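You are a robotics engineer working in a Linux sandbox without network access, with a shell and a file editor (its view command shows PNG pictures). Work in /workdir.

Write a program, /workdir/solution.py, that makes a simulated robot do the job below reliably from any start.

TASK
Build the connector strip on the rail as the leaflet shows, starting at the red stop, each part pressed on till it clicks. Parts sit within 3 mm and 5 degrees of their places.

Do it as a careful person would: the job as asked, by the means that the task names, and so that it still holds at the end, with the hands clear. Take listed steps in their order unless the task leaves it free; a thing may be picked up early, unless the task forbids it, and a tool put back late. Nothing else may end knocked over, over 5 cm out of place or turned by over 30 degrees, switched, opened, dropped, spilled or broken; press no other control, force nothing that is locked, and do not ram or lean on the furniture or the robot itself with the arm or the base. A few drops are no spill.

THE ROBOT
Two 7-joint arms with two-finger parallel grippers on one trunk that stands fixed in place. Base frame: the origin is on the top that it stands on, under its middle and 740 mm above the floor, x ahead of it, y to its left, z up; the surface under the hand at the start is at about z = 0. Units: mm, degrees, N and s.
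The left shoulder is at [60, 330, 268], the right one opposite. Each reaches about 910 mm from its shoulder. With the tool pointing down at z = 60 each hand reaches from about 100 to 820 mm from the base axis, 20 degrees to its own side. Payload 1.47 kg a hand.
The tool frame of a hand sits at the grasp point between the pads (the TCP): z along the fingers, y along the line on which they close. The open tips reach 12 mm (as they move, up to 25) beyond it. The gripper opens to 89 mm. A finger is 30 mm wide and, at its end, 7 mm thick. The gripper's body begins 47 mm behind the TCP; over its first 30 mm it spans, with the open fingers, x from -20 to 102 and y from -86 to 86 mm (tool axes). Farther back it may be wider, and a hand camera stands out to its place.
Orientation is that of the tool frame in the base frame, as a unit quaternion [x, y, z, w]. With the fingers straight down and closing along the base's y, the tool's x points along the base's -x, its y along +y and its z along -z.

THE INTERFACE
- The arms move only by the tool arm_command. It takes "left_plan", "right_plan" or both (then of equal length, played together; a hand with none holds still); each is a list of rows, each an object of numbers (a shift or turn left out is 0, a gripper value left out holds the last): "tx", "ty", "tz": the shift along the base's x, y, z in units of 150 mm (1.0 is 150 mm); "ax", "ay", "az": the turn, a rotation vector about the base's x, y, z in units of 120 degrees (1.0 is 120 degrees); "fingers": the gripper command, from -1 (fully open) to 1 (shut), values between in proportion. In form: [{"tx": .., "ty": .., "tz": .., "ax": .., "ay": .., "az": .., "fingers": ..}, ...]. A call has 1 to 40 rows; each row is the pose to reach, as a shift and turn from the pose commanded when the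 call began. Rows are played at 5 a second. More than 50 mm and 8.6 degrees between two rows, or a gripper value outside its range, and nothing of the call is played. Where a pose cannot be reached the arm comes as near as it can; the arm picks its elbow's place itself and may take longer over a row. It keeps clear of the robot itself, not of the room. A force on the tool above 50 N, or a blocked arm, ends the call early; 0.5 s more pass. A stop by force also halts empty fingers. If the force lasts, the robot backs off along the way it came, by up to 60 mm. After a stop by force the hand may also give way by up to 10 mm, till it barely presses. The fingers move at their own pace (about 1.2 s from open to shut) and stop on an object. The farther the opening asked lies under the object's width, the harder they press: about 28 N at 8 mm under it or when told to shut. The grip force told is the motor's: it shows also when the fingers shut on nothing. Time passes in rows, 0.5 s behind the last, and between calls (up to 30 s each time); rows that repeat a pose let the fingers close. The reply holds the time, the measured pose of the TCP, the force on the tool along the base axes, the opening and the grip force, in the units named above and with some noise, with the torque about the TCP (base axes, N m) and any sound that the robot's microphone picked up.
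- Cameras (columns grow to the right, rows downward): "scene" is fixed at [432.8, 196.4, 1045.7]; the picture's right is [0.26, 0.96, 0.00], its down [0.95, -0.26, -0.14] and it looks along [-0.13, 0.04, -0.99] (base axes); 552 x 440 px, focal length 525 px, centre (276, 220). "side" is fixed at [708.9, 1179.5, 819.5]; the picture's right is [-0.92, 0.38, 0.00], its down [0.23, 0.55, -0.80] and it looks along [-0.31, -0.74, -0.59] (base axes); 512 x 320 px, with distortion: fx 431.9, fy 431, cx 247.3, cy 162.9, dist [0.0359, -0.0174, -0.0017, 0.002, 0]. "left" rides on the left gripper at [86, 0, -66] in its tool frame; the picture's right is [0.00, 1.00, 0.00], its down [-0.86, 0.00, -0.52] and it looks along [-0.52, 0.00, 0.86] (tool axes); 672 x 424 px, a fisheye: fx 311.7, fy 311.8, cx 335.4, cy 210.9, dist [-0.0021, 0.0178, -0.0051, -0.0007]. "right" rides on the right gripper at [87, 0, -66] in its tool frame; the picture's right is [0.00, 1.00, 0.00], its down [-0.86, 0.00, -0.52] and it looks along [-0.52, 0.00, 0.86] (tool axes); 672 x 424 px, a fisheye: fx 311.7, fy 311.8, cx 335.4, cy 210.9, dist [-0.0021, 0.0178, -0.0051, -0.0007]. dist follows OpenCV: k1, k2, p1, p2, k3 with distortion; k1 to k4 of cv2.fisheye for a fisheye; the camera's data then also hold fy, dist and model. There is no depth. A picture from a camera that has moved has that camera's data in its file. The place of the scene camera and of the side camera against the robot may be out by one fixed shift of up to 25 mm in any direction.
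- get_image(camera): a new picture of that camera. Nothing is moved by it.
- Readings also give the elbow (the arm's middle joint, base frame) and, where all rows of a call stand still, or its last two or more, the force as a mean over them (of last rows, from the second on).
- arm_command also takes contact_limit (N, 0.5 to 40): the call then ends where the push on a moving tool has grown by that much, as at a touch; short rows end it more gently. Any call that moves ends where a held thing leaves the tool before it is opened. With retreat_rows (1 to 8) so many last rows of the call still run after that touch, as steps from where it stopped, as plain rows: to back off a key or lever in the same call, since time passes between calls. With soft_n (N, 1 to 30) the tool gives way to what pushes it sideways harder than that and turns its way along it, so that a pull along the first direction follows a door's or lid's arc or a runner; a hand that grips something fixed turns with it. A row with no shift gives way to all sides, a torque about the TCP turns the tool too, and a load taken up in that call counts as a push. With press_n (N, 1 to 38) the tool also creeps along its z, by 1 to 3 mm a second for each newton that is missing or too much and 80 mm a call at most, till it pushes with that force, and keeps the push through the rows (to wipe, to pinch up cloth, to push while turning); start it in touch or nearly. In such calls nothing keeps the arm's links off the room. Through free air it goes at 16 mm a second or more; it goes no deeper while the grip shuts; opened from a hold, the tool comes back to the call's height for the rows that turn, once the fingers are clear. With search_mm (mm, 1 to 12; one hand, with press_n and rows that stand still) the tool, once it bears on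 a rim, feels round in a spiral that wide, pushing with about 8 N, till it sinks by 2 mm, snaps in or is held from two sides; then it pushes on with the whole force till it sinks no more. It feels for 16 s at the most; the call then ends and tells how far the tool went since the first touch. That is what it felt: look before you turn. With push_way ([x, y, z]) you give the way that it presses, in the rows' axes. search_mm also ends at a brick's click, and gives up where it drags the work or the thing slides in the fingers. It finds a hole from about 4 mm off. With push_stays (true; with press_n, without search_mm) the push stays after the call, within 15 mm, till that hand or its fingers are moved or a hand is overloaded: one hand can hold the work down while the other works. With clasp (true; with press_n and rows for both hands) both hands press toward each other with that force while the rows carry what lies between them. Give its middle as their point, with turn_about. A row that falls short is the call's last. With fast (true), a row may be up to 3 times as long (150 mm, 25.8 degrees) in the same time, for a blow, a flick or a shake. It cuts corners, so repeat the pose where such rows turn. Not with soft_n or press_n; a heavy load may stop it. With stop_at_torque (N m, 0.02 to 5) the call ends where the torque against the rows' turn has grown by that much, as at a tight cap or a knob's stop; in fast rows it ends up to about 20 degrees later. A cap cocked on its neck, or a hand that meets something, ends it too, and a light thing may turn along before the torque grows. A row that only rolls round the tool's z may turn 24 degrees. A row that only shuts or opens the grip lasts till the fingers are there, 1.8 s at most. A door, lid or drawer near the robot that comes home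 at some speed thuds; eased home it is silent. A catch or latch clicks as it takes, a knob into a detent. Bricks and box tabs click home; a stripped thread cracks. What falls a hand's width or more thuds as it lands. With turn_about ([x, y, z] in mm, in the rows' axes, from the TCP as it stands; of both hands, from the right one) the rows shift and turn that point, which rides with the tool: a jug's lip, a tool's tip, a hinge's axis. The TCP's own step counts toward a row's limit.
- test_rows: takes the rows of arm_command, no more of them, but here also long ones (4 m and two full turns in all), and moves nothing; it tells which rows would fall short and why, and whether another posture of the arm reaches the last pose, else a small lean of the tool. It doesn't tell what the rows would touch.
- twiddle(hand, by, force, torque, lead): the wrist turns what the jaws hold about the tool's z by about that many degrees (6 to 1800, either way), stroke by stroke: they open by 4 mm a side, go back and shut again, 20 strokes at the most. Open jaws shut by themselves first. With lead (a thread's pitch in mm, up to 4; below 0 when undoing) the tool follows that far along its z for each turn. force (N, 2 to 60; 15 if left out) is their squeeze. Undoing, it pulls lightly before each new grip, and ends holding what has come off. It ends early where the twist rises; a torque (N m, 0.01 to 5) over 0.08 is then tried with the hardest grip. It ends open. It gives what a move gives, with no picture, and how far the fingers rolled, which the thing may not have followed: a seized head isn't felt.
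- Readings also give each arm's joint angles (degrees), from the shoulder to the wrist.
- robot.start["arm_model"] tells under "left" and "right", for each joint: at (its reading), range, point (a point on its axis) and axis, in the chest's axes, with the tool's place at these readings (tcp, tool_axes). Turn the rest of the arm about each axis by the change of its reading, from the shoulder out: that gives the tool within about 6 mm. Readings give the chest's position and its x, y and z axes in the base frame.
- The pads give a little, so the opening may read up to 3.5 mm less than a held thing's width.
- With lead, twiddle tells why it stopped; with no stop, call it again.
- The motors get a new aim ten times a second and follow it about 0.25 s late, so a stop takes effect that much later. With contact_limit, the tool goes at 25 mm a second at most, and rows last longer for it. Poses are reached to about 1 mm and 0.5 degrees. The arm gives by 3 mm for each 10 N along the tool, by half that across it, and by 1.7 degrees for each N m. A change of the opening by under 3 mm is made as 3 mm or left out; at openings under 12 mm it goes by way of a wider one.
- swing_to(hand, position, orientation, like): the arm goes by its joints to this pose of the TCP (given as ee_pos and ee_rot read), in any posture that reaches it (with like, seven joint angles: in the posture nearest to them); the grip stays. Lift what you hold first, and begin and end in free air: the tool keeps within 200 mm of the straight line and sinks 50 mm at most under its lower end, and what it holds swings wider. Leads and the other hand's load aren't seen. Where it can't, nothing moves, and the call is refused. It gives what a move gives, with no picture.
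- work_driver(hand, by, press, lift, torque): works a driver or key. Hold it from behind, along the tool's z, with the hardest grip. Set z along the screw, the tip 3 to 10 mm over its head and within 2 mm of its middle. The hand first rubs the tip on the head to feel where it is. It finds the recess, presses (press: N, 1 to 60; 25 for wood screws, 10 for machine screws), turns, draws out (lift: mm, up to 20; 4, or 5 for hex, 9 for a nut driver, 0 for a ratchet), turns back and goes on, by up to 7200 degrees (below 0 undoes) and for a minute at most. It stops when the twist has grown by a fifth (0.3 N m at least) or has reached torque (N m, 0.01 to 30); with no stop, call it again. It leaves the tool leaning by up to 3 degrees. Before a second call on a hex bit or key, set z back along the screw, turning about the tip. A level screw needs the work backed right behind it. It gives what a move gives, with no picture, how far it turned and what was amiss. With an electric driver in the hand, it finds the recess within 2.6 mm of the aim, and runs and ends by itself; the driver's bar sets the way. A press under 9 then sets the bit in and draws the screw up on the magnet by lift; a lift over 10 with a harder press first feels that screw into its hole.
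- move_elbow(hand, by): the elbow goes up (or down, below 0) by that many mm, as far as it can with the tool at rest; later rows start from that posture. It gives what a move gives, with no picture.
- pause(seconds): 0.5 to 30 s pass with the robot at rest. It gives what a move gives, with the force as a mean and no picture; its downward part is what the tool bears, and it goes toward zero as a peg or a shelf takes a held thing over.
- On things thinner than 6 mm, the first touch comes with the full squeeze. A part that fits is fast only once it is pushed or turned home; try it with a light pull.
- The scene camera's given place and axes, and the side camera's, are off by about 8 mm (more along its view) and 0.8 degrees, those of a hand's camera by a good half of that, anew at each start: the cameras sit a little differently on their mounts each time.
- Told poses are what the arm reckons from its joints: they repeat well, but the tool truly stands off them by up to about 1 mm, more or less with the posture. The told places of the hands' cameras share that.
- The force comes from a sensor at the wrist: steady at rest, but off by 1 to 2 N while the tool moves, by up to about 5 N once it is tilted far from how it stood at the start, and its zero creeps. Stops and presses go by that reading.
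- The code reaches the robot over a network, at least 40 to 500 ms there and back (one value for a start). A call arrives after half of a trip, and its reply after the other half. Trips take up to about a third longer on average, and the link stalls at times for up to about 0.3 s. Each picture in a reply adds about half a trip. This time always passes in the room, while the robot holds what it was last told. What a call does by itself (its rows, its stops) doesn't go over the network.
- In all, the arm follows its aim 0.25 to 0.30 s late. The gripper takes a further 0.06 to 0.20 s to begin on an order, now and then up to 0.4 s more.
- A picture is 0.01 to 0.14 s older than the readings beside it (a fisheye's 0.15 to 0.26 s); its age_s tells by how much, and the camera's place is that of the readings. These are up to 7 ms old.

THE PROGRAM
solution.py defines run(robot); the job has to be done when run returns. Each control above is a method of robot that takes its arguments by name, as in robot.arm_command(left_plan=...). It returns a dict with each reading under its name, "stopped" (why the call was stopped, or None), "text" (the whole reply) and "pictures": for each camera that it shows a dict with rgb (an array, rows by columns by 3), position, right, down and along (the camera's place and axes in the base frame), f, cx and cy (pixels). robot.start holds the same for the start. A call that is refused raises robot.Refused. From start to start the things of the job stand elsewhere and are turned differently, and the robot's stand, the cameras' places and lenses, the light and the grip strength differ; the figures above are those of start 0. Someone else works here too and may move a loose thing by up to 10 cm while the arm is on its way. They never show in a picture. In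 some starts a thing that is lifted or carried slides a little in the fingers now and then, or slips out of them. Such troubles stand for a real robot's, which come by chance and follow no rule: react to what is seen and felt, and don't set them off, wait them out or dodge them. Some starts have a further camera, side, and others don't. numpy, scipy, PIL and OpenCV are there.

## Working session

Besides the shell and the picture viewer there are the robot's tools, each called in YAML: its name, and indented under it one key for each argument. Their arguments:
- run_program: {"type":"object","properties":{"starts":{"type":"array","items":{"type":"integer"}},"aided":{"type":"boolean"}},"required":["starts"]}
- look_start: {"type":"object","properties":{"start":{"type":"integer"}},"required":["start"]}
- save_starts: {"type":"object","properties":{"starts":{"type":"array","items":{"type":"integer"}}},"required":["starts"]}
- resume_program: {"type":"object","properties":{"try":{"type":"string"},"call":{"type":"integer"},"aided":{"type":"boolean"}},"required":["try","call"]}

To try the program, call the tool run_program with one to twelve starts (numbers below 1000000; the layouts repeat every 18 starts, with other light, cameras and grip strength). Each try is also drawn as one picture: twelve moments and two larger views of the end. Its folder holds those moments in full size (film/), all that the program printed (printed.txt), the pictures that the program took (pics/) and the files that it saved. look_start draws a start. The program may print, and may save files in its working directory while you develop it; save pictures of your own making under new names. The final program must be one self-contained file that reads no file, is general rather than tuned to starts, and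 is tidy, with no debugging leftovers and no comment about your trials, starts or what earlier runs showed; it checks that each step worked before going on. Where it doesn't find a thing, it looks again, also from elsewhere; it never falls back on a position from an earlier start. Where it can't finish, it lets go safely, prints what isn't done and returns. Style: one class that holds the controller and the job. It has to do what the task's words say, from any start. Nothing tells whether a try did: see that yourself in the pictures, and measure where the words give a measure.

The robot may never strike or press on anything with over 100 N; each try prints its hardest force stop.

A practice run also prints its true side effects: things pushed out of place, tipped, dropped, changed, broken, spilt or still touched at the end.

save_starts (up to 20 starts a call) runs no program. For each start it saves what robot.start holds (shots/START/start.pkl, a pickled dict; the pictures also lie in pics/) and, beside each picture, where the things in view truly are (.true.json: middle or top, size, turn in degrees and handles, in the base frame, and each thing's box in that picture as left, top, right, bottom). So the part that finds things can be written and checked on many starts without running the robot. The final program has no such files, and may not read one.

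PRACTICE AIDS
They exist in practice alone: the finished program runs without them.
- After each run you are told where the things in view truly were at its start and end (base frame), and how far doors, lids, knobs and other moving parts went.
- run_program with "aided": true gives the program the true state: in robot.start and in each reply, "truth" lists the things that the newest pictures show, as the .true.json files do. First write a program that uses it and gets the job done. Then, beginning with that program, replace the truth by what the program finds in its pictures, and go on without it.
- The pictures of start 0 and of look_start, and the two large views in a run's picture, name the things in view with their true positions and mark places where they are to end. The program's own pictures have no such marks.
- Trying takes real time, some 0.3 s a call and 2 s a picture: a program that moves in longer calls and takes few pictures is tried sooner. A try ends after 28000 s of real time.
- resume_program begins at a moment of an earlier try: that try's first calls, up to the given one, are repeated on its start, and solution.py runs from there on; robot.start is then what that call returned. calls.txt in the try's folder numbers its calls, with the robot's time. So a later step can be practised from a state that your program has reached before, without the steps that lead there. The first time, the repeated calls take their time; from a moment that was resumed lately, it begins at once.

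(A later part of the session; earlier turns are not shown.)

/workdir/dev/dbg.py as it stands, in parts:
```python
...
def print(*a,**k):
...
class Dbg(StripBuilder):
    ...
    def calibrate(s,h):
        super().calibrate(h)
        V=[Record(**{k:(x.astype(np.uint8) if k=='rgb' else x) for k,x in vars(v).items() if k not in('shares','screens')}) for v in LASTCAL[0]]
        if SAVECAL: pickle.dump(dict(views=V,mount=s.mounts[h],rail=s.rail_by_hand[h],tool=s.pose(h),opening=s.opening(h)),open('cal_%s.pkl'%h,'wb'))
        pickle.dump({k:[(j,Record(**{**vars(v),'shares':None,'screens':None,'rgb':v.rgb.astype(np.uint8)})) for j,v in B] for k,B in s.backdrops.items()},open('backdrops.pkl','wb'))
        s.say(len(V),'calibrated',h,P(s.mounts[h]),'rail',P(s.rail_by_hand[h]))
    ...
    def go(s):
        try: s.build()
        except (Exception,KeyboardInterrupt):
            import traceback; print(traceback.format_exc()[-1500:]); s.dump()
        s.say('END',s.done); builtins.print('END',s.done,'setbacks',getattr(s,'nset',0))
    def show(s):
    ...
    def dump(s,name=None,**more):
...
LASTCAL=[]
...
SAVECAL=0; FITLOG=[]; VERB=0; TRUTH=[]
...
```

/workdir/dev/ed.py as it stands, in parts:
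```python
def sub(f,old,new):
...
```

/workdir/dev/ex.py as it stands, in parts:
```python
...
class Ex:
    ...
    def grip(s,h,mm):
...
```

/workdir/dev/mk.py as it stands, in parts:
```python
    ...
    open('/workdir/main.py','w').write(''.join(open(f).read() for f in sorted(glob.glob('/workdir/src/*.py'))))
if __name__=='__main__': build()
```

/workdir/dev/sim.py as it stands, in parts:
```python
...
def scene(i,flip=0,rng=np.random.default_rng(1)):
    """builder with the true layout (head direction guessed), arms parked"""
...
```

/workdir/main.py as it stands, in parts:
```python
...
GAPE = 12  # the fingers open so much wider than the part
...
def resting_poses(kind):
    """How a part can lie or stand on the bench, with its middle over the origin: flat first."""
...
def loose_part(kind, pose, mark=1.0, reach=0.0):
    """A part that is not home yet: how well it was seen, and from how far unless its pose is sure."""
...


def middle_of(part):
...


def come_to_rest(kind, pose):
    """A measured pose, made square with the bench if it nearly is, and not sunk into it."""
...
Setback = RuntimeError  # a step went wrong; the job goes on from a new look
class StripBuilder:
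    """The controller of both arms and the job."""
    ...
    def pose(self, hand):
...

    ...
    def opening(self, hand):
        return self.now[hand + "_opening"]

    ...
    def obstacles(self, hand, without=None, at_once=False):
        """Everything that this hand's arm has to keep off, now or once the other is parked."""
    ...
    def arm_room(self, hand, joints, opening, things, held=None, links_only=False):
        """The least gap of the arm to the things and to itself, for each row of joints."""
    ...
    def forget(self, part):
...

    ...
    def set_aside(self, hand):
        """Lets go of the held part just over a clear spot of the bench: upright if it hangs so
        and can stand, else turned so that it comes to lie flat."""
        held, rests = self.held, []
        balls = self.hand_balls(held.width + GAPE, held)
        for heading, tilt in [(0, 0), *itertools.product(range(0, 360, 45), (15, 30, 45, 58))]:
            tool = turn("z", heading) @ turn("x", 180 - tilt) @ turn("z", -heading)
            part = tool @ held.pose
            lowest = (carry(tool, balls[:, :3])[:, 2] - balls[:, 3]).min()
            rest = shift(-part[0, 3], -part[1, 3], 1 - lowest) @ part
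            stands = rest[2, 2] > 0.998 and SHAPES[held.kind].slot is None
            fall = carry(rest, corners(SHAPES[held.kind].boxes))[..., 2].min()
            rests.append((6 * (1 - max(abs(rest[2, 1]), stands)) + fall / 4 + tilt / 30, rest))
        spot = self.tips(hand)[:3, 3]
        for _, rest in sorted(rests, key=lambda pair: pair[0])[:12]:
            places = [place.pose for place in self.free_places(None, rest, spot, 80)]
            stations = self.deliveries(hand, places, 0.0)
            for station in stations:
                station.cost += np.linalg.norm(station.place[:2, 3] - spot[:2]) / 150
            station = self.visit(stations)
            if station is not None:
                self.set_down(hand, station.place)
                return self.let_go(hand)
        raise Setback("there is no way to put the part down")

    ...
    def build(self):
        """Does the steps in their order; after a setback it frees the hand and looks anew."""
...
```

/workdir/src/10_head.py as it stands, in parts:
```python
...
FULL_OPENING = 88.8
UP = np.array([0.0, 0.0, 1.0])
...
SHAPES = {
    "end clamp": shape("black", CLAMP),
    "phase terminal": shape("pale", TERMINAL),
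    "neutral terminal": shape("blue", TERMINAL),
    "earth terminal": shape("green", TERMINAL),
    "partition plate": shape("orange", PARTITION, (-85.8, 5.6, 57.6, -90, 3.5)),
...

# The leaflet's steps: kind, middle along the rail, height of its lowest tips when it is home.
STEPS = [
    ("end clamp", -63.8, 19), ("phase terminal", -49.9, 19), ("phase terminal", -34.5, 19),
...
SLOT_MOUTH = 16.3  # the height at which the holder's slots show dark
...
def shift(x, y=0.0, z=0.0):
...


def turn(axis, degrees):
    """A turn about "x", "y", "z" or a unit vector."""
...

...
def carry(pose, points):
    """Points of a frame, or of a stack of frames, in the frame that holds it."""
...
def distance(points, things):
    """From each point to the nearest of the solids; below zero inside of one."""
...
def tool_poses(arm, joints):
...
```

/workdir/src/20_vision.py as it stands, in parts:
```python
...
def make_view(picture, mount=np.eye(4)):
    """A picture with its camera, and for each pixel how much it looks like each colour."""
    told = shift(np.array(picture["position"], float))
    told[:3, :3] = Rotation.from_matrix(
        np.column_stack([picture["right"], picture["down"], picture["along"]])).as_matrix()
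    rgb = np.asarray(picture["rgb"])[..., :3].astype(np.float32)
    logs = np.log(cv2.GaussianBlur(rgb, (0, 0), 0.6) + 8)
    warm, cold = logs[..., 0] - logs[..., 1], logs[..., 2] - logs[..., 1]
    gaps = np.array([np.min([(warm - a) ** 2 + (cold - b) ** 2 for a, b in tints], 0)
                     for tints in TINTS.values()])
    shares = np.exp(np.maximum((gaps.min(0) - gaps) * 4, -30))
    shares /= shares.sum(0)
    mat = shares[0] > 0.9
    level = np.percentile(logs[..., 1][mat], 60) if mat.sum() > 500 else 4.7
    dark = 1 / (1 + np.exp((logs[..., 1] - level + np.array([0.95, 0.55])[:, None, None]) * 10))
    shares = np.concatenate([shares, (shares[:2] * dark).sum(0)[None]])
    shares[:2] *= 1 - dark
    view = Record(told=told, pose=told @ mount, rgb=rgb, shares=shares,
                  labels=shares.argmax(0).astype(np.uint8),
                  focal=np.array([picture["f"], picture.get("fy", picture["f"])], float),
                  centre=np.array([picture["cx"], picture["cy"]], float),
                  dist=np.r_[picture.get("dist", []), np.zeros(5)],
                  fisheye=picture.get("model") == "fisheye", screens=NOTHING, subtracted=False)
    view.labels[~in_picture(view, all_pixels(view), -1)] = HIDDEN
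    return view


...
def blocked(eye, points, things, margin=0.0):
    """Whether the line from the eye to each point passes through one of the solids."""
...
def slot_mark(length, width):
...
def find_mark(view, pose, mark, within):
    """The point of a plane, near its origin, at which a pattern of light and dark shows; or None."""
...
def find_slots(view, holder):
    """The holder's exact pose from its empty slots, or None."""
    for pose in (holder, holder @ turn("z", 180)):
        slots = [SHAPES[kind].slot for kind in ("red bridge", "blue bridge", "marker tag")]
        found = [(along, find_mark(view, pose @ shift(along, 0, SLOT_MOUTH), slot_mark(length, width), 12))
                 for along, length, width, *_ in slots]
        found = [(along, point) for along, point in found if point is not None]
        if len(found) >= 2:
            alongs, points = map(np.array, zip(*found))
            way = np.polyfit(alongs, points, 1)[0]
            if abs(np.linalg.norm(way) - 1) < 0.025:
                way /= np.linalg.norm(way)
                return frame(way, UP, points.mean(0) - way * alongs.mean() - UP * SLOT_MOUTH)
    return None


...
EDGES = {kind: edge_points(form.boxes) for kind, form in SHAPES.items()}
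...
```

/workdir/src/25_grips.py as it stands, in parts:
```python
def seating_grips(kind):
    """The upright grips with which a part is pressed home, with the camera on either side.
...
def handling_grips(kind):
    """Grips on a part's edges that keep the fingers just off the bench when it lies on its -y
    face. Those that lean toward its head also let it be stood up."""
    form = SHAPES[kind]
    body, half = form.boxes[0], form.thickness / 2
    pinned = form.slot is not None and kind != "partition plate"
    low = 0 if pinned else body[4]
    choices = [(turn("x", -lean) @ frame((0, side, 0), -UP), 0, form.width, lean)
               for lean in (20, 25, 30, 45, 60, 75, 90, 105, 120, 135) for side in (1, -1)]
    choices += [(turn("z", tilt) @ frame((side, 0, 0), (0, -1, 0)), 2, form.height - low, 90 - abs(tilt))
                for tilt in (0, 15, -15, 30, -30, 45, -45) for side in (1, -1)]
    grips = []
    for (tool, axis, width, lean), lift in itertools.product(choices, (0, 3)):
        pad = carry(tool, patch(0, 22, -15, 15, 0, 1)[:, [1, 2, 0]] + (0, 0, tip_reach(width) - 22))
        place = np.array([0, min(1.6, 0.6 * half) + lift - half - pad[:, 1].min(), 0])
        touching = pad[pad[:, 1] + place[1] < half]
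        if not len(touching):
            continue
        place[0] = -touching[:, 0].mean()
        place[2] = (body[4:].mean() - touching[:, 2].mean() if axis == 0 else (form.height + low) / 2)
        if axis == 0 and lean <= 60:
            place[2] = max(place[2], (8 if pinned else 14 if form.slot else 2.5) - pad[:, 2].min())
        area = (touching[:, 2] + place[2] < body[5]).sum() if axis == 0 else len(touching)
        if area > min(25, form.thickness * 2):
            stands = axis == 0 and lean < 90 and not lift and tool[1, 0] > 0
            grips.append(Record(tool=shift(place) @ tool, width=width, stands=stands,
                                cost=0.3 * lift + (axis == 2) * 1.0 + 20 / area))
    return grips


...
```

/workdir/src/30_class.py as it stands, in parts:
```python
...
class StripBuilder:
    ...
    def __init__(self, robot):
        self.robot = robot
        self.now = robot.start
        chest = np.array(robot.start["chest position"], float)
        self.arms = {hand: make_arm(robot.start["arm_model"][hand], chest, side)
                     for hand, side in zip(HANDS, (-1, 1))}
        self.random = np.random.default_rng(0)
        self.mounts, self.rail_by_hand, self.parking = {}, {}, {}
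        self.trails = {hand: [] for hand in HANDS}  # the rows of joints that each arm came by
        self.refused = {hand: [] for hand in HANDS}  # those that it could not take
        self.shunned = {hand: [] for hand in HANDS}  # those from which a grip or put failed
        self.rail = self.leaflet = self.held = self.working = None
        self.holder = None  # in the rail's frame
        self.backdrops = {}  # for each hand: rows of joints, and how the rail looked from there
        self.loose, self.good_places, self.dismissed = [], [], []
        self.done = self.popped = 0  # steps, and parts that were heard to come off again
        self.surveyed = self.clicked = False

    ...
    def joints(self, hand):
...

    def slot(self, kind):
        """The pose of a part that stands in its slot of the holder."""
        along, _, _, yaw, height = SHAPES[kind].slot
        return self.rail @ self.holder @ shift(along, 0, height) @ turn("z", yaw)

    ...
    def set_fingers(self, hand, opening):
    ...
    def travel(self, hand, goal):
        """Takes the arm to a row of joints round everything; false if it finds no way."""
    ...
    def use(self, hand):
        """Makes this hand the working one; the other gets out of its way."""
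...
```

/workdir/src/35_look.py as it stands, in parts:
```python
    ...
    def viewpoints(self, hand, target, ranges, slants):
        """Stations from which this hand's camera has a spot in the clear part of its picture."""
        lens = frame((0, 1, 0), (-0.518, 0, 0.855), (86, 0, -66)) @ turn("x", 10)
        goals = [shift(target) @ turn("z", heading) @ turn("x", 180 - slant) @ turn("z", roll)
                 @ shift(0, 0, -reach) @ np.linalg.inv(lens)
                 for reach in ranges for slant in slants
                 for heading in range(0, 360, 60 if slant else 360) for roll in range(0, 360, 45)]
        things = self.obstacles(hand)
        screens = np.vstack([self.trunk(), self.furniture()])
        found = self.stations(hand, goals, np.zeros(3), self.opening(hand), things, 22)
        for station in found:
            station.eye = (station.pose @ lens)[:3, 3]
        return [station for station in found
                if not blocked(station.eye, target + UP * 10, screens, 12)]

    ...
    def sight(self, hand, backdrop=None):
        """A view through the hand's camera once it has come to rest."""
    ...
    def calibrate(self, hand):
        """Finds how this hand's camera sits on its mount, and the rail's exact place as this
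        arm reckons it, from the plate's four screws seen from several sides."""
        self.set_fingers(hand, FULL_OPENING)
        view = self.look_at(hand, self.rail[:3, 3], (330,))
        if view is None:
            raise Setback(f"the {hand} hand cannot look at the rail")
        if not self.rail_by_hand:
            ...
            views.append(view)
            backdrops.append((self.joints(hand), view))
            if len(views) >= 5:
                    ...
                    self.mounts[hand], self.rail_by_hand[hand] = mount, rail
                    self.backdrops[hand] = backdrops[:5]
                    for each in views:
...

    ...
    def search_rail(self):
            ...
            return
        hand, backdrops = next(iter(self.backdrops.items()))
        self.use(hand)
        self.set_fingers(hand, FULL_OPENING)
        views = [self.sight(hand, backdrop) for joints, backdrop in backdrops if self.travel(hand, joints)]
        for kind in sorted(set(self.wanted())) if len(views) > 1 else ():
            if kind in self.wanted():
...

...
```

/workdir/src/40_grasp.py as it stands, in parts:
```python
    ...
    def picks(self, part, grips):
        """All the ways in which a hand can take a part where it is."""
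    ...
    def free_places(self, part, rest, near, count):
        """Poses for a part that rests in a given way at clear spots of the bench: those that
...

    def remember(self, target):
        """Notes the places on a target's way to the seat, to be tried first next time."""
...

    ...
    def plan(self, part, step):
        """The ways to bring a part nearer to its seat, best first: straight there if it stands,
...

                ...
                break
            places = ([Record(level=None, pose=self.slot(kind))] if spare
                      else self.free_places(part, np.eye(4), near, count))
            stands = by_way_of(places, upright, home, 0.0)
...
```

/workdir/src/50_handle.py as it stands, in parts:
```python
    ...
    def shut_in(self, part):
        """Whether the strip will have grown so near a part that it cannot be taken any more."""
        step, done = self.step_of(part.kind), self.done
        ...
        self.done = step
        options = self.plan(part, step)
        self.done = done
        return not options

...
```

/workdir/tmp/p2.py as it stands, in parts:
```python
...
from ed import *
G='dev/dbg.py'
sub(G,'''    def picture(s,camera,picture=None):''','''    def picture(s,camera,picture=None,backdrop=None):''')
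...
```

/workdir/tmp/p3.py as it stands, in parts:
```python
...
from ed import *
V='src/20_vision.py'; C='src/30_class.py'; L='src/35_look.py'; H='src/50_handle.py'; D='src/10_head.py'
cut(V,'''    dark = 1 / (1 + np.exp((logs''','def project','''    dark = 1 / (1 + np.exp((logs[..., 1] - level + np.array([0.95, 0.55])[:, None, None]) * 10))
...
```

```bash
cd /workdir && python - <<'E'
import sys; sys.path[:0]=['dev']
from ed import *
sub('src/20_vision.py','''    dark = 1 / (1 + np.exp((logs[..., 1] - level + np.array([0.95, 0.55])[:, None, None]) * 10))
    shares = np.concatenate([shares, (shares[:2] * dark).sum(0)[None]])''','''    dark = 1 / (1 + np.exp((logs[..., 1] - level + np.array([0.95, 0.55])[:, None, None]) * 10))
    shares = np.concatenate([shares, (shares[:2] * dark).sum(0)[None]], dtype=np.float32)''')
sub('src/30_class.py','''        self.backdrops = {}  # for each hand: rows of joints, and how the rail looked from there
''','''        self.backdrops = []  # a hand, a row of its joints, and how the bare rail looked from there
''')
sub('src/35_look.py','backdrops.append((self.joints(hand), view))','backdrops.append((hand, self.joints(hand), view))')
sub('src/35_look.py','self.backdrops[hand] = backdrops[:5]','self.backdrops = self.backdrops or backdrops[:5]')
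sub('src/35_look.py','''        hand, backdrops = next(iter(self.backdrops.items()))
        self.use(hand)
        self.set_fingers(hand, FULL_OPENING)
        views = [self.sight(hand, backdrop) for joints, backdrop in backdrops if self.travel(hand, joints)]
''','''        self.use(self.backdrops[0][0])
        self.set_fingers(self.working, FULL_OPENING)
        views = [self.sight(hand, backdrop) for hand, joints, backdrop in self.backdrops
                 if self.travel(hand, joints)]
''')
sub('src/35_look.py','''                if not blocked(station.eye, target + UP * 10, screens, 12)]''','''                if not blocked(station.eye, 0.8 * target + 0.2 * station.eye, screens, 12)]''')
sub('src/30_class.py','''    def slot(self, kind):
        """The pose of a part that stands in its slot of the holder."""
        along, _, _, yaw, height = SHAPES[kind].slot
''','''    def slot(self, kind, owner=None):
        """The pose of a part that stands in its slot of the holder, or in another kind's."""
        along, (yaw, height) = SHAPES[owner or kind].slot[0], SHAPES[kind].slot[3:]
''')
sub('src/10_head.py','''
# The leaflet's steps''','''PINNED = ["marker tag", "blue bridge", "red bridge"]  # each also fits the slots of those after it

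# The leaflet's steps''')
sub('src/20_vision.py','''        slots = [SHAPES[kind].slot for kind in ("red bridge", "blue bridge", "marker tag")]
        found = [(along, find_mark(view, pose @ shift(along, 0, SLOT_MOUTH), slot_mark(length, width), 12))
                 for along, length, width, *_ in slots]''','''        found = [(along, find_mark(view, pose @ shift(along, 0, SLOT_MOUTH), slot_mark(length, width), 12))
                 for along, length, width, *_ in (SHAPES[kind].slot for kind in PINNED)]''')
sub('src/25_grips.py','''    pinned = form.slot is not None and kind != "partition plate"
''','''    pinned = kind in PINNED
''')
sub('src/40_grasp.py','''    def remember(self, target):''','''    def free_slots(self, part, any_that_fits):
        """Poses for a part that stands in the holder: in its own slot, or also in longer ones."""
        owners = PINNED[PINNED.index(part.kind):] if any_that_fits and part.kind in PINNED else [None]
        poses, others = [self.slot(part.kind, owner) for owner in owners], self.others(part)
        return [Record(level=None, pose=pose) for pose in poses
                if not len(others) or distance(carry(pose, EDGES[part.kind][0]), others).min() > 0]

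    def remember(self, target):''')
sub('src/40_grasp.py','''            places = ([Record(level=None, pose=self.slot(kind))] if spare
                      else self.free_places(part, np.eye(4), near, count))''','''            places = (self.free_slots(part, count > 25) if spare
                      else self.free_places(part, np.eye(4), near, count))''')
sub('src/50_handle.py','''        """Whether the strip will have grown so near a part that it cannot be taken any more."""''','''        """Whether the strip will have grown so near a part that it can hardly be taken any more."""''')
sub('src/50_handle.py','''        options = self.plan(part, step)
        self.done = done
        return not options''','''        picks = self.picks(part, seating_grips(part.kind) + handling_grips(part.kind))
        self.done = done
        return len(picks) < 4''')
sub('dev/dbg.py',"""        pickle.dump({k:[(j,Record(**{**vars(v),'shares':None,'screens':None,'rgb':v.rgb.astype(np.uint8)})) for j,v in B] for k,B in s.backdrops.items()},open('backdrops.pkl','wb'))""","""        pickle.dump([(k,j,Record(**{**vars(v),'shares':None,'screens':None,'rgb':v.rgb.astype(np.uint8)})) for k,j,v in s.backdrops],open('backdrops.pkl','wb')); LASTCAL[:]=[]""")
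sub('dev/dbg.py',"""        V=[Record(**{k:(x.astype(np.uint8) if k=='rgb' else x) for k,x in vars(v).items() if k not in('shares','screens')}) for v in LASTCAL[0]]""","""        V=[Record(**{k:(x.astype(np.uint8) if k=='rgb' else x) for k,x in vars(v).items() if k not in('shares','screens')}) if SAVECAL else 0 for v in LASTCAL[0]]""")
sub('dev/dbg.py',"""builtins.print('END',s.done,'setbacks',getattr(s,'nset',0))""","""import resource; builtins.print('END',s.done,'setbacks',getattr(s,'nset',0),'MB',resource.getrusage(0).ru_maxrss//1024)""")
E
python dev/mk.py; grep -n "backdrops" -r dev/*.py tmp/*.py | grep -v "^dev/dbg" | head; python -c "import numpy; print(numpy.__version__)"
(python tmp/t7.py 6 11 > tmp/o1.txt 2>&1 &); python tmp/t7.py 1 14 > tmp/o2.txt 2>&1; sleep 20; grep -E "layout|red b|blue|marke|NOPLAN|STUCK|no way|time" tmp/o1.txt tmp/o2.txt | cut -c1-190
```

```text
tmp/p1.py:59:        self.backdrops = {}  # for each hand: rows of joints, and how the rail looked from there
tmp/p1.py:93:''','''        views, backdrops = [view], []
tmp/p1.py:96:            backdrops.append((self.joints(hand), view))
tmp/p1.py:101:                    self.backdrops[hand] = backdrops[:5]
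tmp/p1.py:187:        hand, backdrops = next(iter(self.backdrops.items()))
tmp/p1.py:190:        views = [self.sight(hand, backdrop) for joints, backdrop in backdrops if self.travel(hand, joints)]
tmp/p2.py:18:sub(G,'''if k not in('robot','now','base','t0')},**more}''','''if k not in('robot','now','base','t0','backdrops')},**more}''')
tmp/p2.py:19:sub(G,'''        s.say(len(V),'calibrated\'''','''        pickle.dump({k:[(j,Record(**{**vars(v),'shares':None,'screens':None,'rgb':v.rgb.astype(np.uint8)})) for j,v in B] for k,B in s.backdrops.items()},open('backdrops.pkl','wb'))
2.3.5
tmp/o1.txt:layout 6 13
tmp/o1.txt:   red b [  93. -129.] | lay l 15>15 c11.4 6+0s | stand l 60>30 c7.9 1+0s | seat l 0>0 c3.1 0+0s
tmp/o1.txt:   blue  [229. -54.] NOPLAN
tmp/o1.txt:   marke [ 194. -455.] | stand r 30>60 c14.2 1+1s | seat r 0>0 c11.2 1+0s
tmp/o1.txt:  time 68 legs 108 picks 25
tmp/o1.txt:layout 11 13
tmp/o1.txt:   red b [ 264. -139.] | lay l 15>15 c10.6 5+0s | stand l 60>30 c7.6 1+0s | seat l 0>0 c3.1 1+0s
tmp/o1.txt:   blue  [ 102. -456.] | stand r 65>25 c14.0 1+2s | seat l 0>0 c2.6 1+1s
tmp/o1.txt:   marke [ 213. -434.] | stand r 30>60 c13.6 1+0s | seat r 0>0 c11.2 0+1s
tmp/o1.txt:  time 100 legs 112 picks 31
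tmp/o2.txt:layout 1 13
tmp/o2.txt:   neutr [80.  7.] NOPLAN
tmp/o2.txt:   red b [ 365. -225.] | stand r 65>25 c9.3 1+1s | seat l 0>0 c2.3 0+0s
tmp/o2.txt:   blue  [ 271. -153.] | lay l 30>30 c14.3 4+0s | stand r 65>25 c9.4 1+1s | seat l 0>0 c2.6 1+1s
tmp/o2.txt:   marke [ 346. -359.] | stand r 30>60 c13.5 1+1s | seat r 0>0 c11.1 1+1s
tmp/o2.txt:  time 70 legs 100 picks 26
tmp/o2.txt:layout 14 13
tmp/o2.txt:   red b [ 203. -274.] | lay l 15>15 c12.6 6+0s | stand l 65>25 c8.2 1+0s | seat l 0>0 c3.0 0+0s
tmp/o2.txt:   blue  [ 358. -359.] | stand r 65>25 c9.3 0+0s | seat l 0>0 c2.6 0+0s
tmp/o2.txt:   marke [ 256. -176.] NOPLAN
tmp/o2.txt:  time 99 legs 101 picks 28
```

```bash
cd /workdir && cat > tmp/t9.py <<'E'
"""the job's logic offline, with perfect hands and eyes"""
import sys,time; sys.path[:0]=['dev']
from sim import *
import sim; sim.VERBOSE=0
tilt=lambda s:np.degrees(np.arccos(np.clip(-s.pose[2,2],-1,1)))
def play(i,flip=0,stand=None):
    b=scene(i,flip); log=[]; t0=time.time()
    def pick(part,st):
        b.use(st.hand); b.now[st.hand+'_opening']=st.grip.width+GAPE
        if not b.travel(st.hand,st.joints): log.append('(noway)'); return False
        b.forget(part); b.held=Record(kind=part.kind,pose=np.linalg.inv(st.grip.tool),width=st.grip.width,seen=None); b.now[st.hand+'_opening']=st.grip.width
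        log.append(part.kind[:2]+st.hand[0].upper()); return True
    def deliver(st):
        if not b.travel(st.hand,st.joints): raise Setback('no way to put')
        return st
    def put(st): b.loose.append(loose_part(b.held.kind,st.place)); b.held=None
    def fasten(st): b.held=None; b.done+=1; log.append('|')
    def set_down(h,place): log.append('ASIDE'); b.loose.append(loose_part(b.held.kind,come_to_rest(b.held.kind,place) if place[2,2]>0.99 else shift(*middle_of(Record(kind=b.held.kind,pose=place))[:2])@turn('z',b.random.uniform(0,360))@resting_poses(b.held.kind)[0]))
    def let_go(h): b.held=None
    def inspect(p,k): p.inspected=True
    b.pick,b.deliver,b.put,b.fasten,b.set_down,b.let_go,b.inspect=pick,deliver,put,fasten,set_down,let_go,inspect
    b.survey=b.back_off=lambda *a:None; b.finish=lambda:None
    b.set_fingers=lambda h,o:b.now.__setitem__(h+'_opening',o)
    b.report=lambda t:log.append('SETBACK(%s)'%t)
    b.build(); print(i,'done',b.done,'%.0fs'%(time.time()-t0),' '.join(log),flush=True)
if __name__=='__main__':
    flip=int(sys.argv[1])
    for i in map(int,sys.argv[2:]): play(i,flip)
E
(python tmp/t9.py 0 6 11 > tmp/o1.txt 2>&1 &); python tmp/t9.py 0 1 14 > tmp/o2.txt 2>&1; sleep 30; cat tmp/o1.txt tmp/o2.txt
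```

```text
6 done 13 230s blR (noway) (noway) (noway) (noway) (noway) enL enR | phL phL | phL phL phL | phR phL | paL | neR neL | neR neL | eaL eaL | eaR eaL | (noway) (noway) (noway) (noway) enR enL | reL reR reL | blR blL | maR maR |
11 done 13 86s eaL enR enR | phR phL | phR phR phR | phL phL | paL | neL neL | neL neL | eaL eaL | eaL eaL eaL | enL enL enL | reL reL reL | blR blL | maR maR |
1 done 13 104s neL ASIDE enR enR enR | phR phR | phR phL | phR phR phL | paL | neL neL neL | neR neL | eaR eaL | eaR eaL | enR enL | reR reL | blL blR blL | maR maR |
14 done 13 259s maL ASIDE enL enL enR | phL phL | phL phL | phR phR phL | paL | neL neL | neL neL neL | (noway) (noway) (noway) (noway) eaR eaL | (noway) (noway) (noway) (noway) (noway) (noway) (noway) (noway) (noway) SETBACK(the earth terminal cannot be reached) (noway) (noway) (noway) (noway) (noway) eaL ASIDE eaL eaL eaL | enL enL enL | reL reL reL | blR blL | maR maR |
```

```bash
cd /workdir && cat > tmp/t10.py <<'E'
import sys; sys.path[:0]=['tmp','dev']
import t9,sim; from t9 import *
n=[0]
_route=StripBuilder.route
def route(s,h,g):
    t=time.time(); r=_route(s,h,g)
    if r is None:
        th=s.obstacles(h,at_once=True); o=HANDS[h=='left']
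        print(s.done,h,np.degrees(s.joints(h)).round(),'>',np.degrees(g).round(),tool_poses(s.arms[h],g)[0,:3,3].round(),s.arm_room(h,np.array([s.joints(h),g]),s.opening(h),th,s.held).round(),'other',np.degrees(s.joints(o)).round(),'%.0fs'%(time.time()-t),flush=True)
        d={k:v for k,v in vars(s).items() if not callable(v) and k!='robot'}; pickle.dump((d,h,g),open('tmp/noway_%s_%d.pkl'%(sys.argv[1],n[0]),'wb')); n[0]+=1
    return r
StripBuilder.route=route
play(int(sys.argv[1]))
E
(python tmp/t10.py 6 > tmp/o1.txt 2>&1 &); python tmp/t10.py 14 > tmp/o2.txt 2>&1; cut -c1-200 tmp/o1.txt tmp/o2.txt
```

```text
0 right [ -5.   7.  -1. 130.  19.  50.  56.] > [151.  81. -73.  80.  20.  93. 109.] [ 55. 165.  77.] [60. 21.] other [ 15. -10.   0. 100.   0.  90.   0.] 23s
0 right [ -5.   7.  -1. 130.  19.  50.  56.] > [155.  82. -75.  89.  17.  89. 105.] [ 99. 142. 100.] [60. 10.] other [ 15. -10.   0. 100.   0.  90.   0.] 19s
0 right [ -5.   7.  -1. 130.  19.  50.  56.] > [154.  85. -75.  86.  15.  92. 106.] [ 99. 142. 101.] [60. 20.] other [ 15. -10.   0. 100.   0.  90.   0.] 15s
0 right [ -5.   7.  -1. 130.  19.  50.  56.] > [151.  81. -73.  80.  20.  93. 109.] [ 55. 165.  80.] [60. 21.] other [ 15. -10.   0. 100.   0.  90.   0.] 15s
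0 right [ -5.   7.  -1. 130.  19.  50.  56.] > [155.  81. -75.  89.  17.  89. 105.] [ 99. 142. 103.] [60.  8.] other [ 15. -10.   0. 100.   0.  90.   0.] 16s
9 right [-150.   10.    0.   85.    0.   85.    0.] > [151.  81. -73.  80.  20.  93. 109.] [ 55. 165.  77.] [65. 21.] other [ 15. -10.   0. 100.   0.  90.   0.] 10s
9 right [-150.   10.    0.   85.    0.   85.    0.] > [155.  82. -75.  89.  17.  89. 105.] [ 99. 142. 100.] [65. 10.] other [ 15. -10.   0. 100.   0.  90.   0.] 11s
9 right [-150.   10.    0.   85.    0.   85.    0.] > [154.  85. -75.  86.  15.  92. 106.] [ 99. 142. 101.] [65. 20.] other [ 15. -10.   0. 100.   0.  90.   0.] 10s
9 right [-150.   10.    0.   85.    0.   85.    0.] > [151.  81. -73.  80.  20.  93. 109.] [ 55. 165.  80.] [65. 21.] other [ 15. -10.   0. 100.   0.  90.   0.] 24s
6 done 13 218s blR (noway) (noway) (noway) (noway) (noway) enL enR | phL phL | phL phL phL | phR phL | paL | neR neL | neR neL | eaL eaL | eaR eaL | (noway) (noway) (noway) (noway) enR enL | reL reR r
7 left [ 73.   6.   0. 123.   0.  51. -17.] > [149.  34.   0. 136. 158. -69.  -4.] [ 18. 190. 101.] [57. 45.] other [-150.   10.    0.   85.    0.   85.    0.] 20s
7 left [ 73.   6.   0. 123.   0.  51. -17.] > [-149.   95.  -81.  137. -145.  -81.  -92.] [ 17. 190.  99.] [57. 19.] other [-150.   10.    0.   85.    0.   85.    0.] 10s
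7 left [ 73.   6.   0. 123.   0.  51. -17.] > [149.  33.   0. 137. 158. -69.  -4.] [ 17. 190. 104.] [57. 45.] other [-150.   10.    0.   85.    0.   85.    0.] 9s
7 left [ 73.   6.   0. 123.   0.  51. -17.] > [-149.   94.  -81.  137. -146.  -80.  -91.] [ 17. 190. 102.] [57. 20.] other [-150.   10.    0.   85.    0.   85.    0.] 10s
8 left [ 74.   9.   0. 119.   0.  52. -16.] > [149.  34.   0. 136. 158. -69.  -4.] [ 18. 190. 101.] [64. 45.] other [-150.   10.    0.   85.    0.   85.    0.] 9s
8 left [ 74.   9.   0. 119.   0.  52. -16.] > [-149.   95.  -81.  137. -145.  -81.  -92.] [ 17. 190.  99.] [64. 19.] other [-150.   10.    0.   85.    0.   85.    0.] 9s
8 left [ 74.   9.   0. 119.   0.  52. -16.] > [149.  33.   0. 137. 158. -69.  -4.] [ 17. 190. 104.] [64. 45.] other [-150.   10.    0.   85.    0.   85.    0.] 10s
8 left [ 74.   9.   0. 119.   0.  52. -16.] > [-149.   94.  -81.  137. -146.  -80.  -91.] [ 17. 190. 102.] [64. 20.] other [-150.   10.    0.   85.    0.   85.    0.] 9s
8 left [ 74.   9.   0. 119.   0.  52. -16.] > [142. -21.   1. 163. -19.  75. -19.] [ -7. 187. 107.] [60. 57.] other [-150.   10.    0.   85.    0.   85.    0.] 25s
8 left [ 74.   9.   0. 119.   0.  52. -16.] > [139. -26.   1. 166. -21.  76. -21.] [ 15. 189. 109.] [64. 46.] other [-150.   10.    0.   85.    0.   85.    0.] 16s
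8 left [ 74.   9.   0. 119.   0.  52. -16.] > [142. -21.   1. 162. -19.  76. -19.] [ -9. 186. 110.] [60. 57.] other [-150.   10.    0.   85.    0.   85.    0.] 8s
8 left [ 74.   9.   0. 119.   0.  52. -16.] > [138. -29.   1. 168. -21.  77. -23.] [ 26. 191. 109.] [64. 40.] other [-150.   10.    0.   85.    0.   85.    0.] 3s
8 left [ 74.   9.   0. 119.   0.  52. -16.] > [-112.   43.  -95.  158.   10.   77.  131.] [ 12. 189. 103.] [64. 47.] other [-150.   10.    0.   85.    0.   85.    0.] 3s
8 left [ 74.   9.   0. 119.   0.  52. -16.] > [149.  34.   0. 136. 158. -69.  -4.] [ 18. 190. 101.] [64. 45.] other [-150.   10.    0.   85.    0.   85.    0.] 3s
8 left [ 74.   9.   0. 119.   0.  52. -16.] > [-149.   95.  -81.  137. -145.  -81.  -92.] [ 17. 190.  99.] [64. 19.] other [-150.   10.    0.   85.    0.   85.    0.] 3s
8 left [ 74.   9.   0. 119.   0.  52. -16.] > [149.  33.   0. 137. 158. -69.  -4.] [ 17. 190. 104.] [64. 45.] other [-150.   10.    0.   85.    0.   85.    0.] 3s
8 left [ 74.   9.   0. 119.   0.  52. -16.] > [-149.   94.  -81.  137. -146.  -80.  -91.] [ 17. 190. 102.] [64. 20.] other [-150.   10.    0.   85.    0.   85.    0.] 3s
8 left [ 74.   9.   0. 119.   0.  52. -16.] > [142. -21.   1. 163. -19.  75. -19.] [ -7. 187. 107.] [60. 57.] other [-150.   10.    0.   85.    0.   85.    0.] 3s
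14 done 13 256s maL ASIDE enL enL enR | phL phL | phL phL | phR phR phL | paL | neL neL | neL neL neL | (noway) (noway) (noway) (noway) eaR eaL | (noway) (noway) (noway) (noway) (noway) (noway) (noway
```

run_program:
  starts: [102,103,104,105,106,107]
  aided: true

```text
start 102: the program ran to its end; ended at 1574 s after 1080 calls; force stops 0; side effects: none; picture: runs/029_start102/film.png
truly, at the start (base frame, mm): end clamp middle [237.0, 374.0, 6.0], turned -136.0 degrees; phase terminal middle [136.0, 442.0, 8.0], turned -77.0 degrees; phase terminal middle [71.0, 222.0, 8.0], turned 75.0 degrees; phase terminal middle [277.0, 519.0, 8.0], turned -119.0 degrees; partition plate middle [293.0, 85.0, 34.0], turned -90.0 degrees; neutral terminal middle [296.0, 294.0, 8.0], turned -79.0 degrees; neutral terminal middle [384.0, 310.0, 8.0], turned 86.0 degrees; earth terminal middle [32.0, 131.0, 8.0], turned 140.0 degrees; earth terminal middle [288.0, -194.0, 8.0], turned 94.0 degrees; end clamp middle [143.0, -82.0, 6.0], turned 88.0 degrees; plug-in bridge middle [398.0, 86.0, 4.0], turned -90.0 degrees; plug-in bridge middle [160.0, 39.0, 4.0], turned -167.0 degrees; marker tag middle [375.0, -45.0, 6.0], turned -65.0 degrees; leaflet middle [563.0, 148.0, 133.0], turned -79.0 degrees
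truly, at the end (base frame, mm): end clamp middle [195.0, 264.0, 41.0], turned -90.0 degrees; phase terminal middle [195.0, 234.0, 45.0], turned 90.0 degrees; phase terminal middle [195.0, 250.0, 45.0], turned 90.0 degrees; phase terminal middle [195.0, 219.0, 45.0], turned 90.0 degrees; partition plate middle [195.0, 209.0, 49.0], turned -90.0 degrees; neutral terminal middle [195.0, 199.0, 45.0], turned 90.0 degrees; neutral terminal middle [195.0, 184.0, 45.0], turned -90.0 degrees; earth terminal middle [195.0, 168.0, 45.0], turned -90.0 degrees; earth terminal middle [195.0, 153.0, 45.0], turned -90.0 degrees; end clamp middle [195.0, 139.0, 41.0], turned -90.0 degrees; plug-in bridge middle [195.0, 234.0, 72.0], turned -90.0 degrees; plug-in bridge middle [195.0, 191.0, 72.0], turned -90.0 degrees; marker tag middle [195.0, 139.0, 67.0], turned 91.0 degrees
the strip is built: every part has clicked home
END 13 setbacks 1 MB 282

start 103: the program ran to its end; ended at 1962 s after 1236 calls; force stops 0; side effects: none; picture: runs/029_start103/film.png
truly, at the start (base frame, mm): end clamp middle [265.0, 404.0, 6.0], turned -93.0 degrees; phase terminal middle [290.0, 293.0, 8.0], turned 138.0 degrees; phase terminal middle [142.0, 464.0, 8.0], turned -172.0 degrees; phase terminal middle [284.0, 497.0, 8.0], turned 164.0 degrees; partition plate middle [293.0, 85.0, 34.0], turned -90.0 degrees; neutral terminal middle [374.0, 285.0, 8.0], turned 177.0 degrees; neutral terminal middle [483.0, 402.0, 8.0], turned 0.0 degrees; earth terminal middle [391.0, 383.0, 8.0], turned -85.0 degrees; earth terminal middle [261.0, -218.0, 8.0], turned 125.0 degrees; end clamp middle [156.0, -43.0, 6.0], turned -70.0 degrees; plug-in bridge middle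 [158.0, 360.0, 4.0], turned -83.0 degrees; plug-in bridge middle [217.0, -113.0, 4.0], turned -126.0 degrees; marker tag middle [362.0, 215.0, 6.0], turned 19.0 degrees; leaflet middle [535.0, 117.0, 133.0], turned -87.0 degrees
truly, at the end (base frame, mm): end clamp middle [195.0, 264.0, 41.0], turned 90.0 degrees; phase terminal middle [195.0, 250.0, 45.0], turned 90.0 degrees; phase terminal middle [195.0, 234.0, 45.0], turned 90.0 degrees; phase terminal middle [195.0, 219.0, 45.0], turned -90.0 degrees; partition plate middle [195.0, 209.0, 49.0], turned -90.0 degrees; neutral terminal middle [195.0, 199.0, 45.0], turned -90.0 degrees; neutral terminal middle [195.0, 184.0, 45.0], turned -90.0 degrees; earth terminal middle [195.0, 153.0, 45.0], turned -90.0 degrees; earth terminal middle [195.0, 168.0, 45.0], turned -90.0 degrees; end clamp middle [195.0, 139.0, 41.0], turned -90.0 degrees; plug-in bridge middle [195.0, 234.0, 72.0], turned -90.0 degrees; plug-in bridge middle [195.0, 191.0, 72.0], turned 90.0 degrees; marker tag middle [195.0, 139.0, 67.0], turned -90.0 degrees
the strip is built: every part has clicked home
END 13 setbacks 4 MB 299

start 104: the program ran to its end; ended at 2002 s after 1155 calls; force stops 0; side effects: none; picture: runs/029_start104/film.png
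truly, at the start (base frame, mm): end clamp middle [369.0, -164.0, 6.0], turned -157.0 degrees; phase terminal middle [381.0, 54.0, 8.0], turned 28.0 degrees; phase terminal middle [287.0, -109.0, 8.0], turned -26.0 degrees; phase terminal middle [264.0, 255.0, 8.0], turned 167.0 degrees; partition plate middle [293.0, -215.0, 34.0], turned -90.0 degrees; neutral terminal middle [294.0, -25.0, 8.0], turned -28.0 degrees; neutral terminal middle [166.0, 96.0, 8.0], turned 134.0 degrees; earth terminal middle [21.0, 190.0, 8.0], turned -173.0 degrees; earth terminal middle [408.0, -436.0, 8.0], turned -83.0 degrees; end clamp middle [374.0, -274.0, 6.0], turned 25.0 degrees; plug-in bridge middle [193.0, -284.0, 4.0], turned -45.0 degrees; plug-in bridge middle [360.0, -372.0, 4.0], turned 10.0 degrees; marker tag middle [241.0, -174.0, 9.0], turned -7.0 degrees; leaflet middle [558.0, -132.0, 133.0], turned -98.0 degrees
truly, at the end (base frame, mm): end clamp middle [195.0, -36.0, 41.0], turned -90.0 degrees; phase terminal middle [195.0, -66.0, 45.0], turned 90.0 degrees; phase terminal middle [195.0, -50.0, 45.0], turned -90.0 degrees; phase terminal middle [195.0, -81.0, 45.0], turned -90.0 degrees; partition plate middle [195.0, -91.0, 49.0], turned -90.0 degrees; neutral terminal middle [195.0, -101.0, 45.0], turned 90.0 degrees; neutral terminal middle [195.0, -116.0, 45.0], turned 90.0 degrees; earth terminal middle [195.0, -147.0, 45.0], turned -90.0 degrees; earth terminal middle [195.0, -132.0, 45.0], turned 90.0 degrees; end clamp middle [195.0, -161.0, 41.0], turned -90.0 degrees; plug-in bridge middle [144.0, -241.0, 4.0], turned -43.0 degrees; plug-in bridge middle [360.0, -372.0, 4.0], turned 10.0 degrees; marker tag middle [330.0, -499.0, 6.0],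 turned 76.0 degrees; leaflet middle [558.0, -132.0, 133.0], turned -98.0 degrees
END 10 setbacks 8 MB 313

start 105: the program ran to its end; ended at 1634 s after 1114 calls; force stops 0; side effects: none; picture: runs/029_start105/film.png
truly, at the start (base frame, mm): end clamp middle [383.0, 83.0, 6.0], turned -40.0 degrees; phase terminal middle [416.0, 228.0, 8.0], turned 147.0 degrees; phase terminal middle [447.0, 140.0, 8.0], turned 143.0 degrees; phase terminal middle [545.0, 255.0, 8.0], turned -159.0 degrees; partition plate middle [267.0, 65.0, 34.0], turned -135.0 degrees; neutral terminal middle [309.0, 146.0, 8.0], turned -54.0 degrees; neutral terminal middle [570.0, 434.0, 8.0], turned 88.0 degrees; earth terminal middle [447.0, 385.0, 8.0], turned -169.0 degrees; earth terminal middle [128.0, -79.0, 26.0], turned 62.0 degrees; end clamp middle [90.0, 107.0, 6.0], turned 67.0 degrees; plug-in bridge middle [371.0, 180.0, 4.0], turned 134.0 degrees; plug-in bridge middle [157.0, 176.0, 7.0], turned -160.0 degrees; marker tag middle [195.0, -184.0, 6.0], turned 154.0 degrees; leaflet middle [587.0, 17.0, 133.0], turned -125.0 degrees
truly, at the end (base frame, mm): end clamp middle [324.0, 261.0, 41.0], turned -135.0 degrees; phase terminal middle [314.0, 251.0, 45.0], turned 45.0 degrees; phase terminal middle [304.0, 240.0, 45.0], turned -135.0 degrees; phase terminal middle [293.0, 229.0, 45.0], turned -135.0 degrees; partition plate middle [286.0, 222.0, 49.0], turned -135.0 degrees; neutral terminal middle [279.0, 215.0, 45.0], turned -135.0 degrees; neutral terminal middle [268.0, 204.0, 45.0], turned 45.0 degrees; earth terminal middle [246.0, 182.0, 45.0], turned 45.0 degrees; earth terminal middle [257.0, 193.0, 45.0], turned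 45.0 degrees; end clamp middle [236.0, 173.0, 41.0], turned 45.0 degrees; plug-in bridge middle [304.0, 240.0, 72.0], turned -135.0 degrees; plug-in bridge middle [273.0, 210.0, 72.0], turned -135.0 degrees; marker tag middle [236.0, 173.0, 67.0], turned -135.0 degrees; leaflet middle [587.0, 17.0, 133.0], turned -125.0 degrees
the strip is built: every part has clicked home
END 13 setbacks 0 MB 289

start 106: the program ran to its end; ended at 350 s after 217 calls; force stops 0; side effects: none; picture: runs/029_start106/film.png
truly, at the start (base frame, mm): end clamp middle [631.0, 329.0, 6.0], turned -129.0 degrees; phase terminal middle [433.0, 314.0, 8.0], turned 119.0 degrees; phase terminal middle [507.0, 453.0, 8.0], turned -19.0 degrees; phase terminal middle [277.0, 420.0, 8.0], turned -62.0 degrees; partition plate middle [267.0, 65.0, 34.0], turned -135.0 degrees; neutral terminal middle [371.0, 377.0, 8.0], turned -68.0 degrees; neutral terminal middle [477.0, 245.0, 8.0], turned 123.0 degrees; earth terminal middle [473.0, 128.0, 8.0], turned -108.0 degrees; earth terminal middle [141.0, 103.0, 8.0], turned 154.0 degrees; end clamp middle [114.0, -118.0, 6.0], turned -167.0 degrees; plug-in bridge middle [396.0, 59.0, 4.0], turned -77.0 degrees; plug-in bridge middle [237.0, 256.0, 7.0], turned -87.0 degrees; marker tag middle [400.0, 221.0, 6.0], turned -2.0 degrees; leaflet middle [569.0, 3.0, 133.0], turned -136.0 degrees
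truly, at the end (base frame, mm): end clamp middle [631.0, 329.0, 6.0], turned -129.0 degrees; phase terminal middle [433.0, 314.0, 8.0], turned 119.0 degrees; phase terminal middle [507.0, 453.0, 8.0], turned -19.0 degrees; phase terminal middle [277.0, 420.0, 8.0], turned -62.0 degrees; partition plate middle [267.0, 65.0, 34.0], turned -135.0 degrees; neutral terminal middle [371.0, 377.0, 8.0], turned -68.0 degrees; neutral terminal middle [477.0, 245.0, 8.0], turned 123.0 degrees; earth terminal middle [473.0, 128.0, 8.0], turned -108.0 degrees; earth terminal middle [141.0, 103.0, 8.0], turned 154.0 degrees; end clamp middle [114.0, -118.0, 6.0], turned -167.0 degrees; plug-in bridge middle [396.0, 59.0, 4.0], turned -77.0 degrees; plug-in bridge middle [237.0, 256.0, 7.0], turned -87.0 degrees; marker tag middle [400.0, 221.0, 6.0], turned -2.0 degrees; leaflet middle [569.0, 3.0, 133.0], turned -136.0 degrees
END 0 setbacks 3 MB 426

start 107: the program ran to its end; ended at 2445 s after 1276 calls; force stops 0; side effects: none; picture: runs/029_start107/film.png
truly, at the start (base frame, mm): end clamp middle [371.0, 539.0, 6.0], turned -109.0 degrees; phase terminal middle [356.0, 428.0, 8.0], turned -53.0 degrees; phase terminal middle [40.0, 486.0, 8.0], turned 113.0 degrees; phase terminal middle [308.0, 219.0, 8.0], turned 149.0 degrees; partition plate middle [293.0, 85.0, 34.0], turned -90.0 degrees; neutral terminal middle [382.0, 126.0, 8.0], turned -12.0 degrees; neutral terminal middle [250.0, 410.0, 8.0], turned -86.0 degrees; earth terminal middle [193.0, 493.0, 8.0], turned -161.0 degrees; earth terminal middle [59.0, 166.0, 8.0], turned 145.0 degrees; end clamp middle [142.0, -91.0, 6.0], turned -9.0 degrees; plug-in bridge middle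 [332.0, 323.0, 4.0], turned -127.0 degrees; plug-in bridge middle [137.0, 62.0, 4.0], turned -37.0 degrees; marker tag middle [363.0, -126.0, 6.0], turned 12.0 degrees; leaflet middle [549.0, 91.0, 133.0], turned -81.0 degrees
truly, at the end (base frame, mm): end clamp middle [195.0, 264.0, 41.0], turned 90.0 degrees; phase terminal middle [195.0, 234.0, 45.0], turned -90.0 degrees; phase terminal middle [195.0, 219.0, 45.0], turned 90.0 degrees; phase terminal middle [195.0, 250.0, 45.0], turned -90.0 degrees; partition plate middle [195.0, 209.0, 49.0], turned -90.0 degrees; neutral terminal middle [195.0, 199.0, 45.0], turned 90.0 degrees; neutral terminal middle [195.0, 184.0, 45.0], turned 90.0 degrees; earth terminal middle [195.0, 168.0, 45.0], turned 90.0 degrees; earth terminal middle [195.0, 153.0, 45.0], turned 90.0 degrees; end clamp middle [195.0, 139.0, 41.0], turned 90.0 degrees; plug-in bridge middle [195.0, 234.0, 72.0], turned -90.0 degrees; plug-in bridge middle [195.0, 191.0, 72.0], turned -90.0 degrees; marker tag middle [195.0, 139.0, 67.0], turned -90.0 degrees
the strip is built: every part has clicked home
END 13 setbacks 4 MB 277
```

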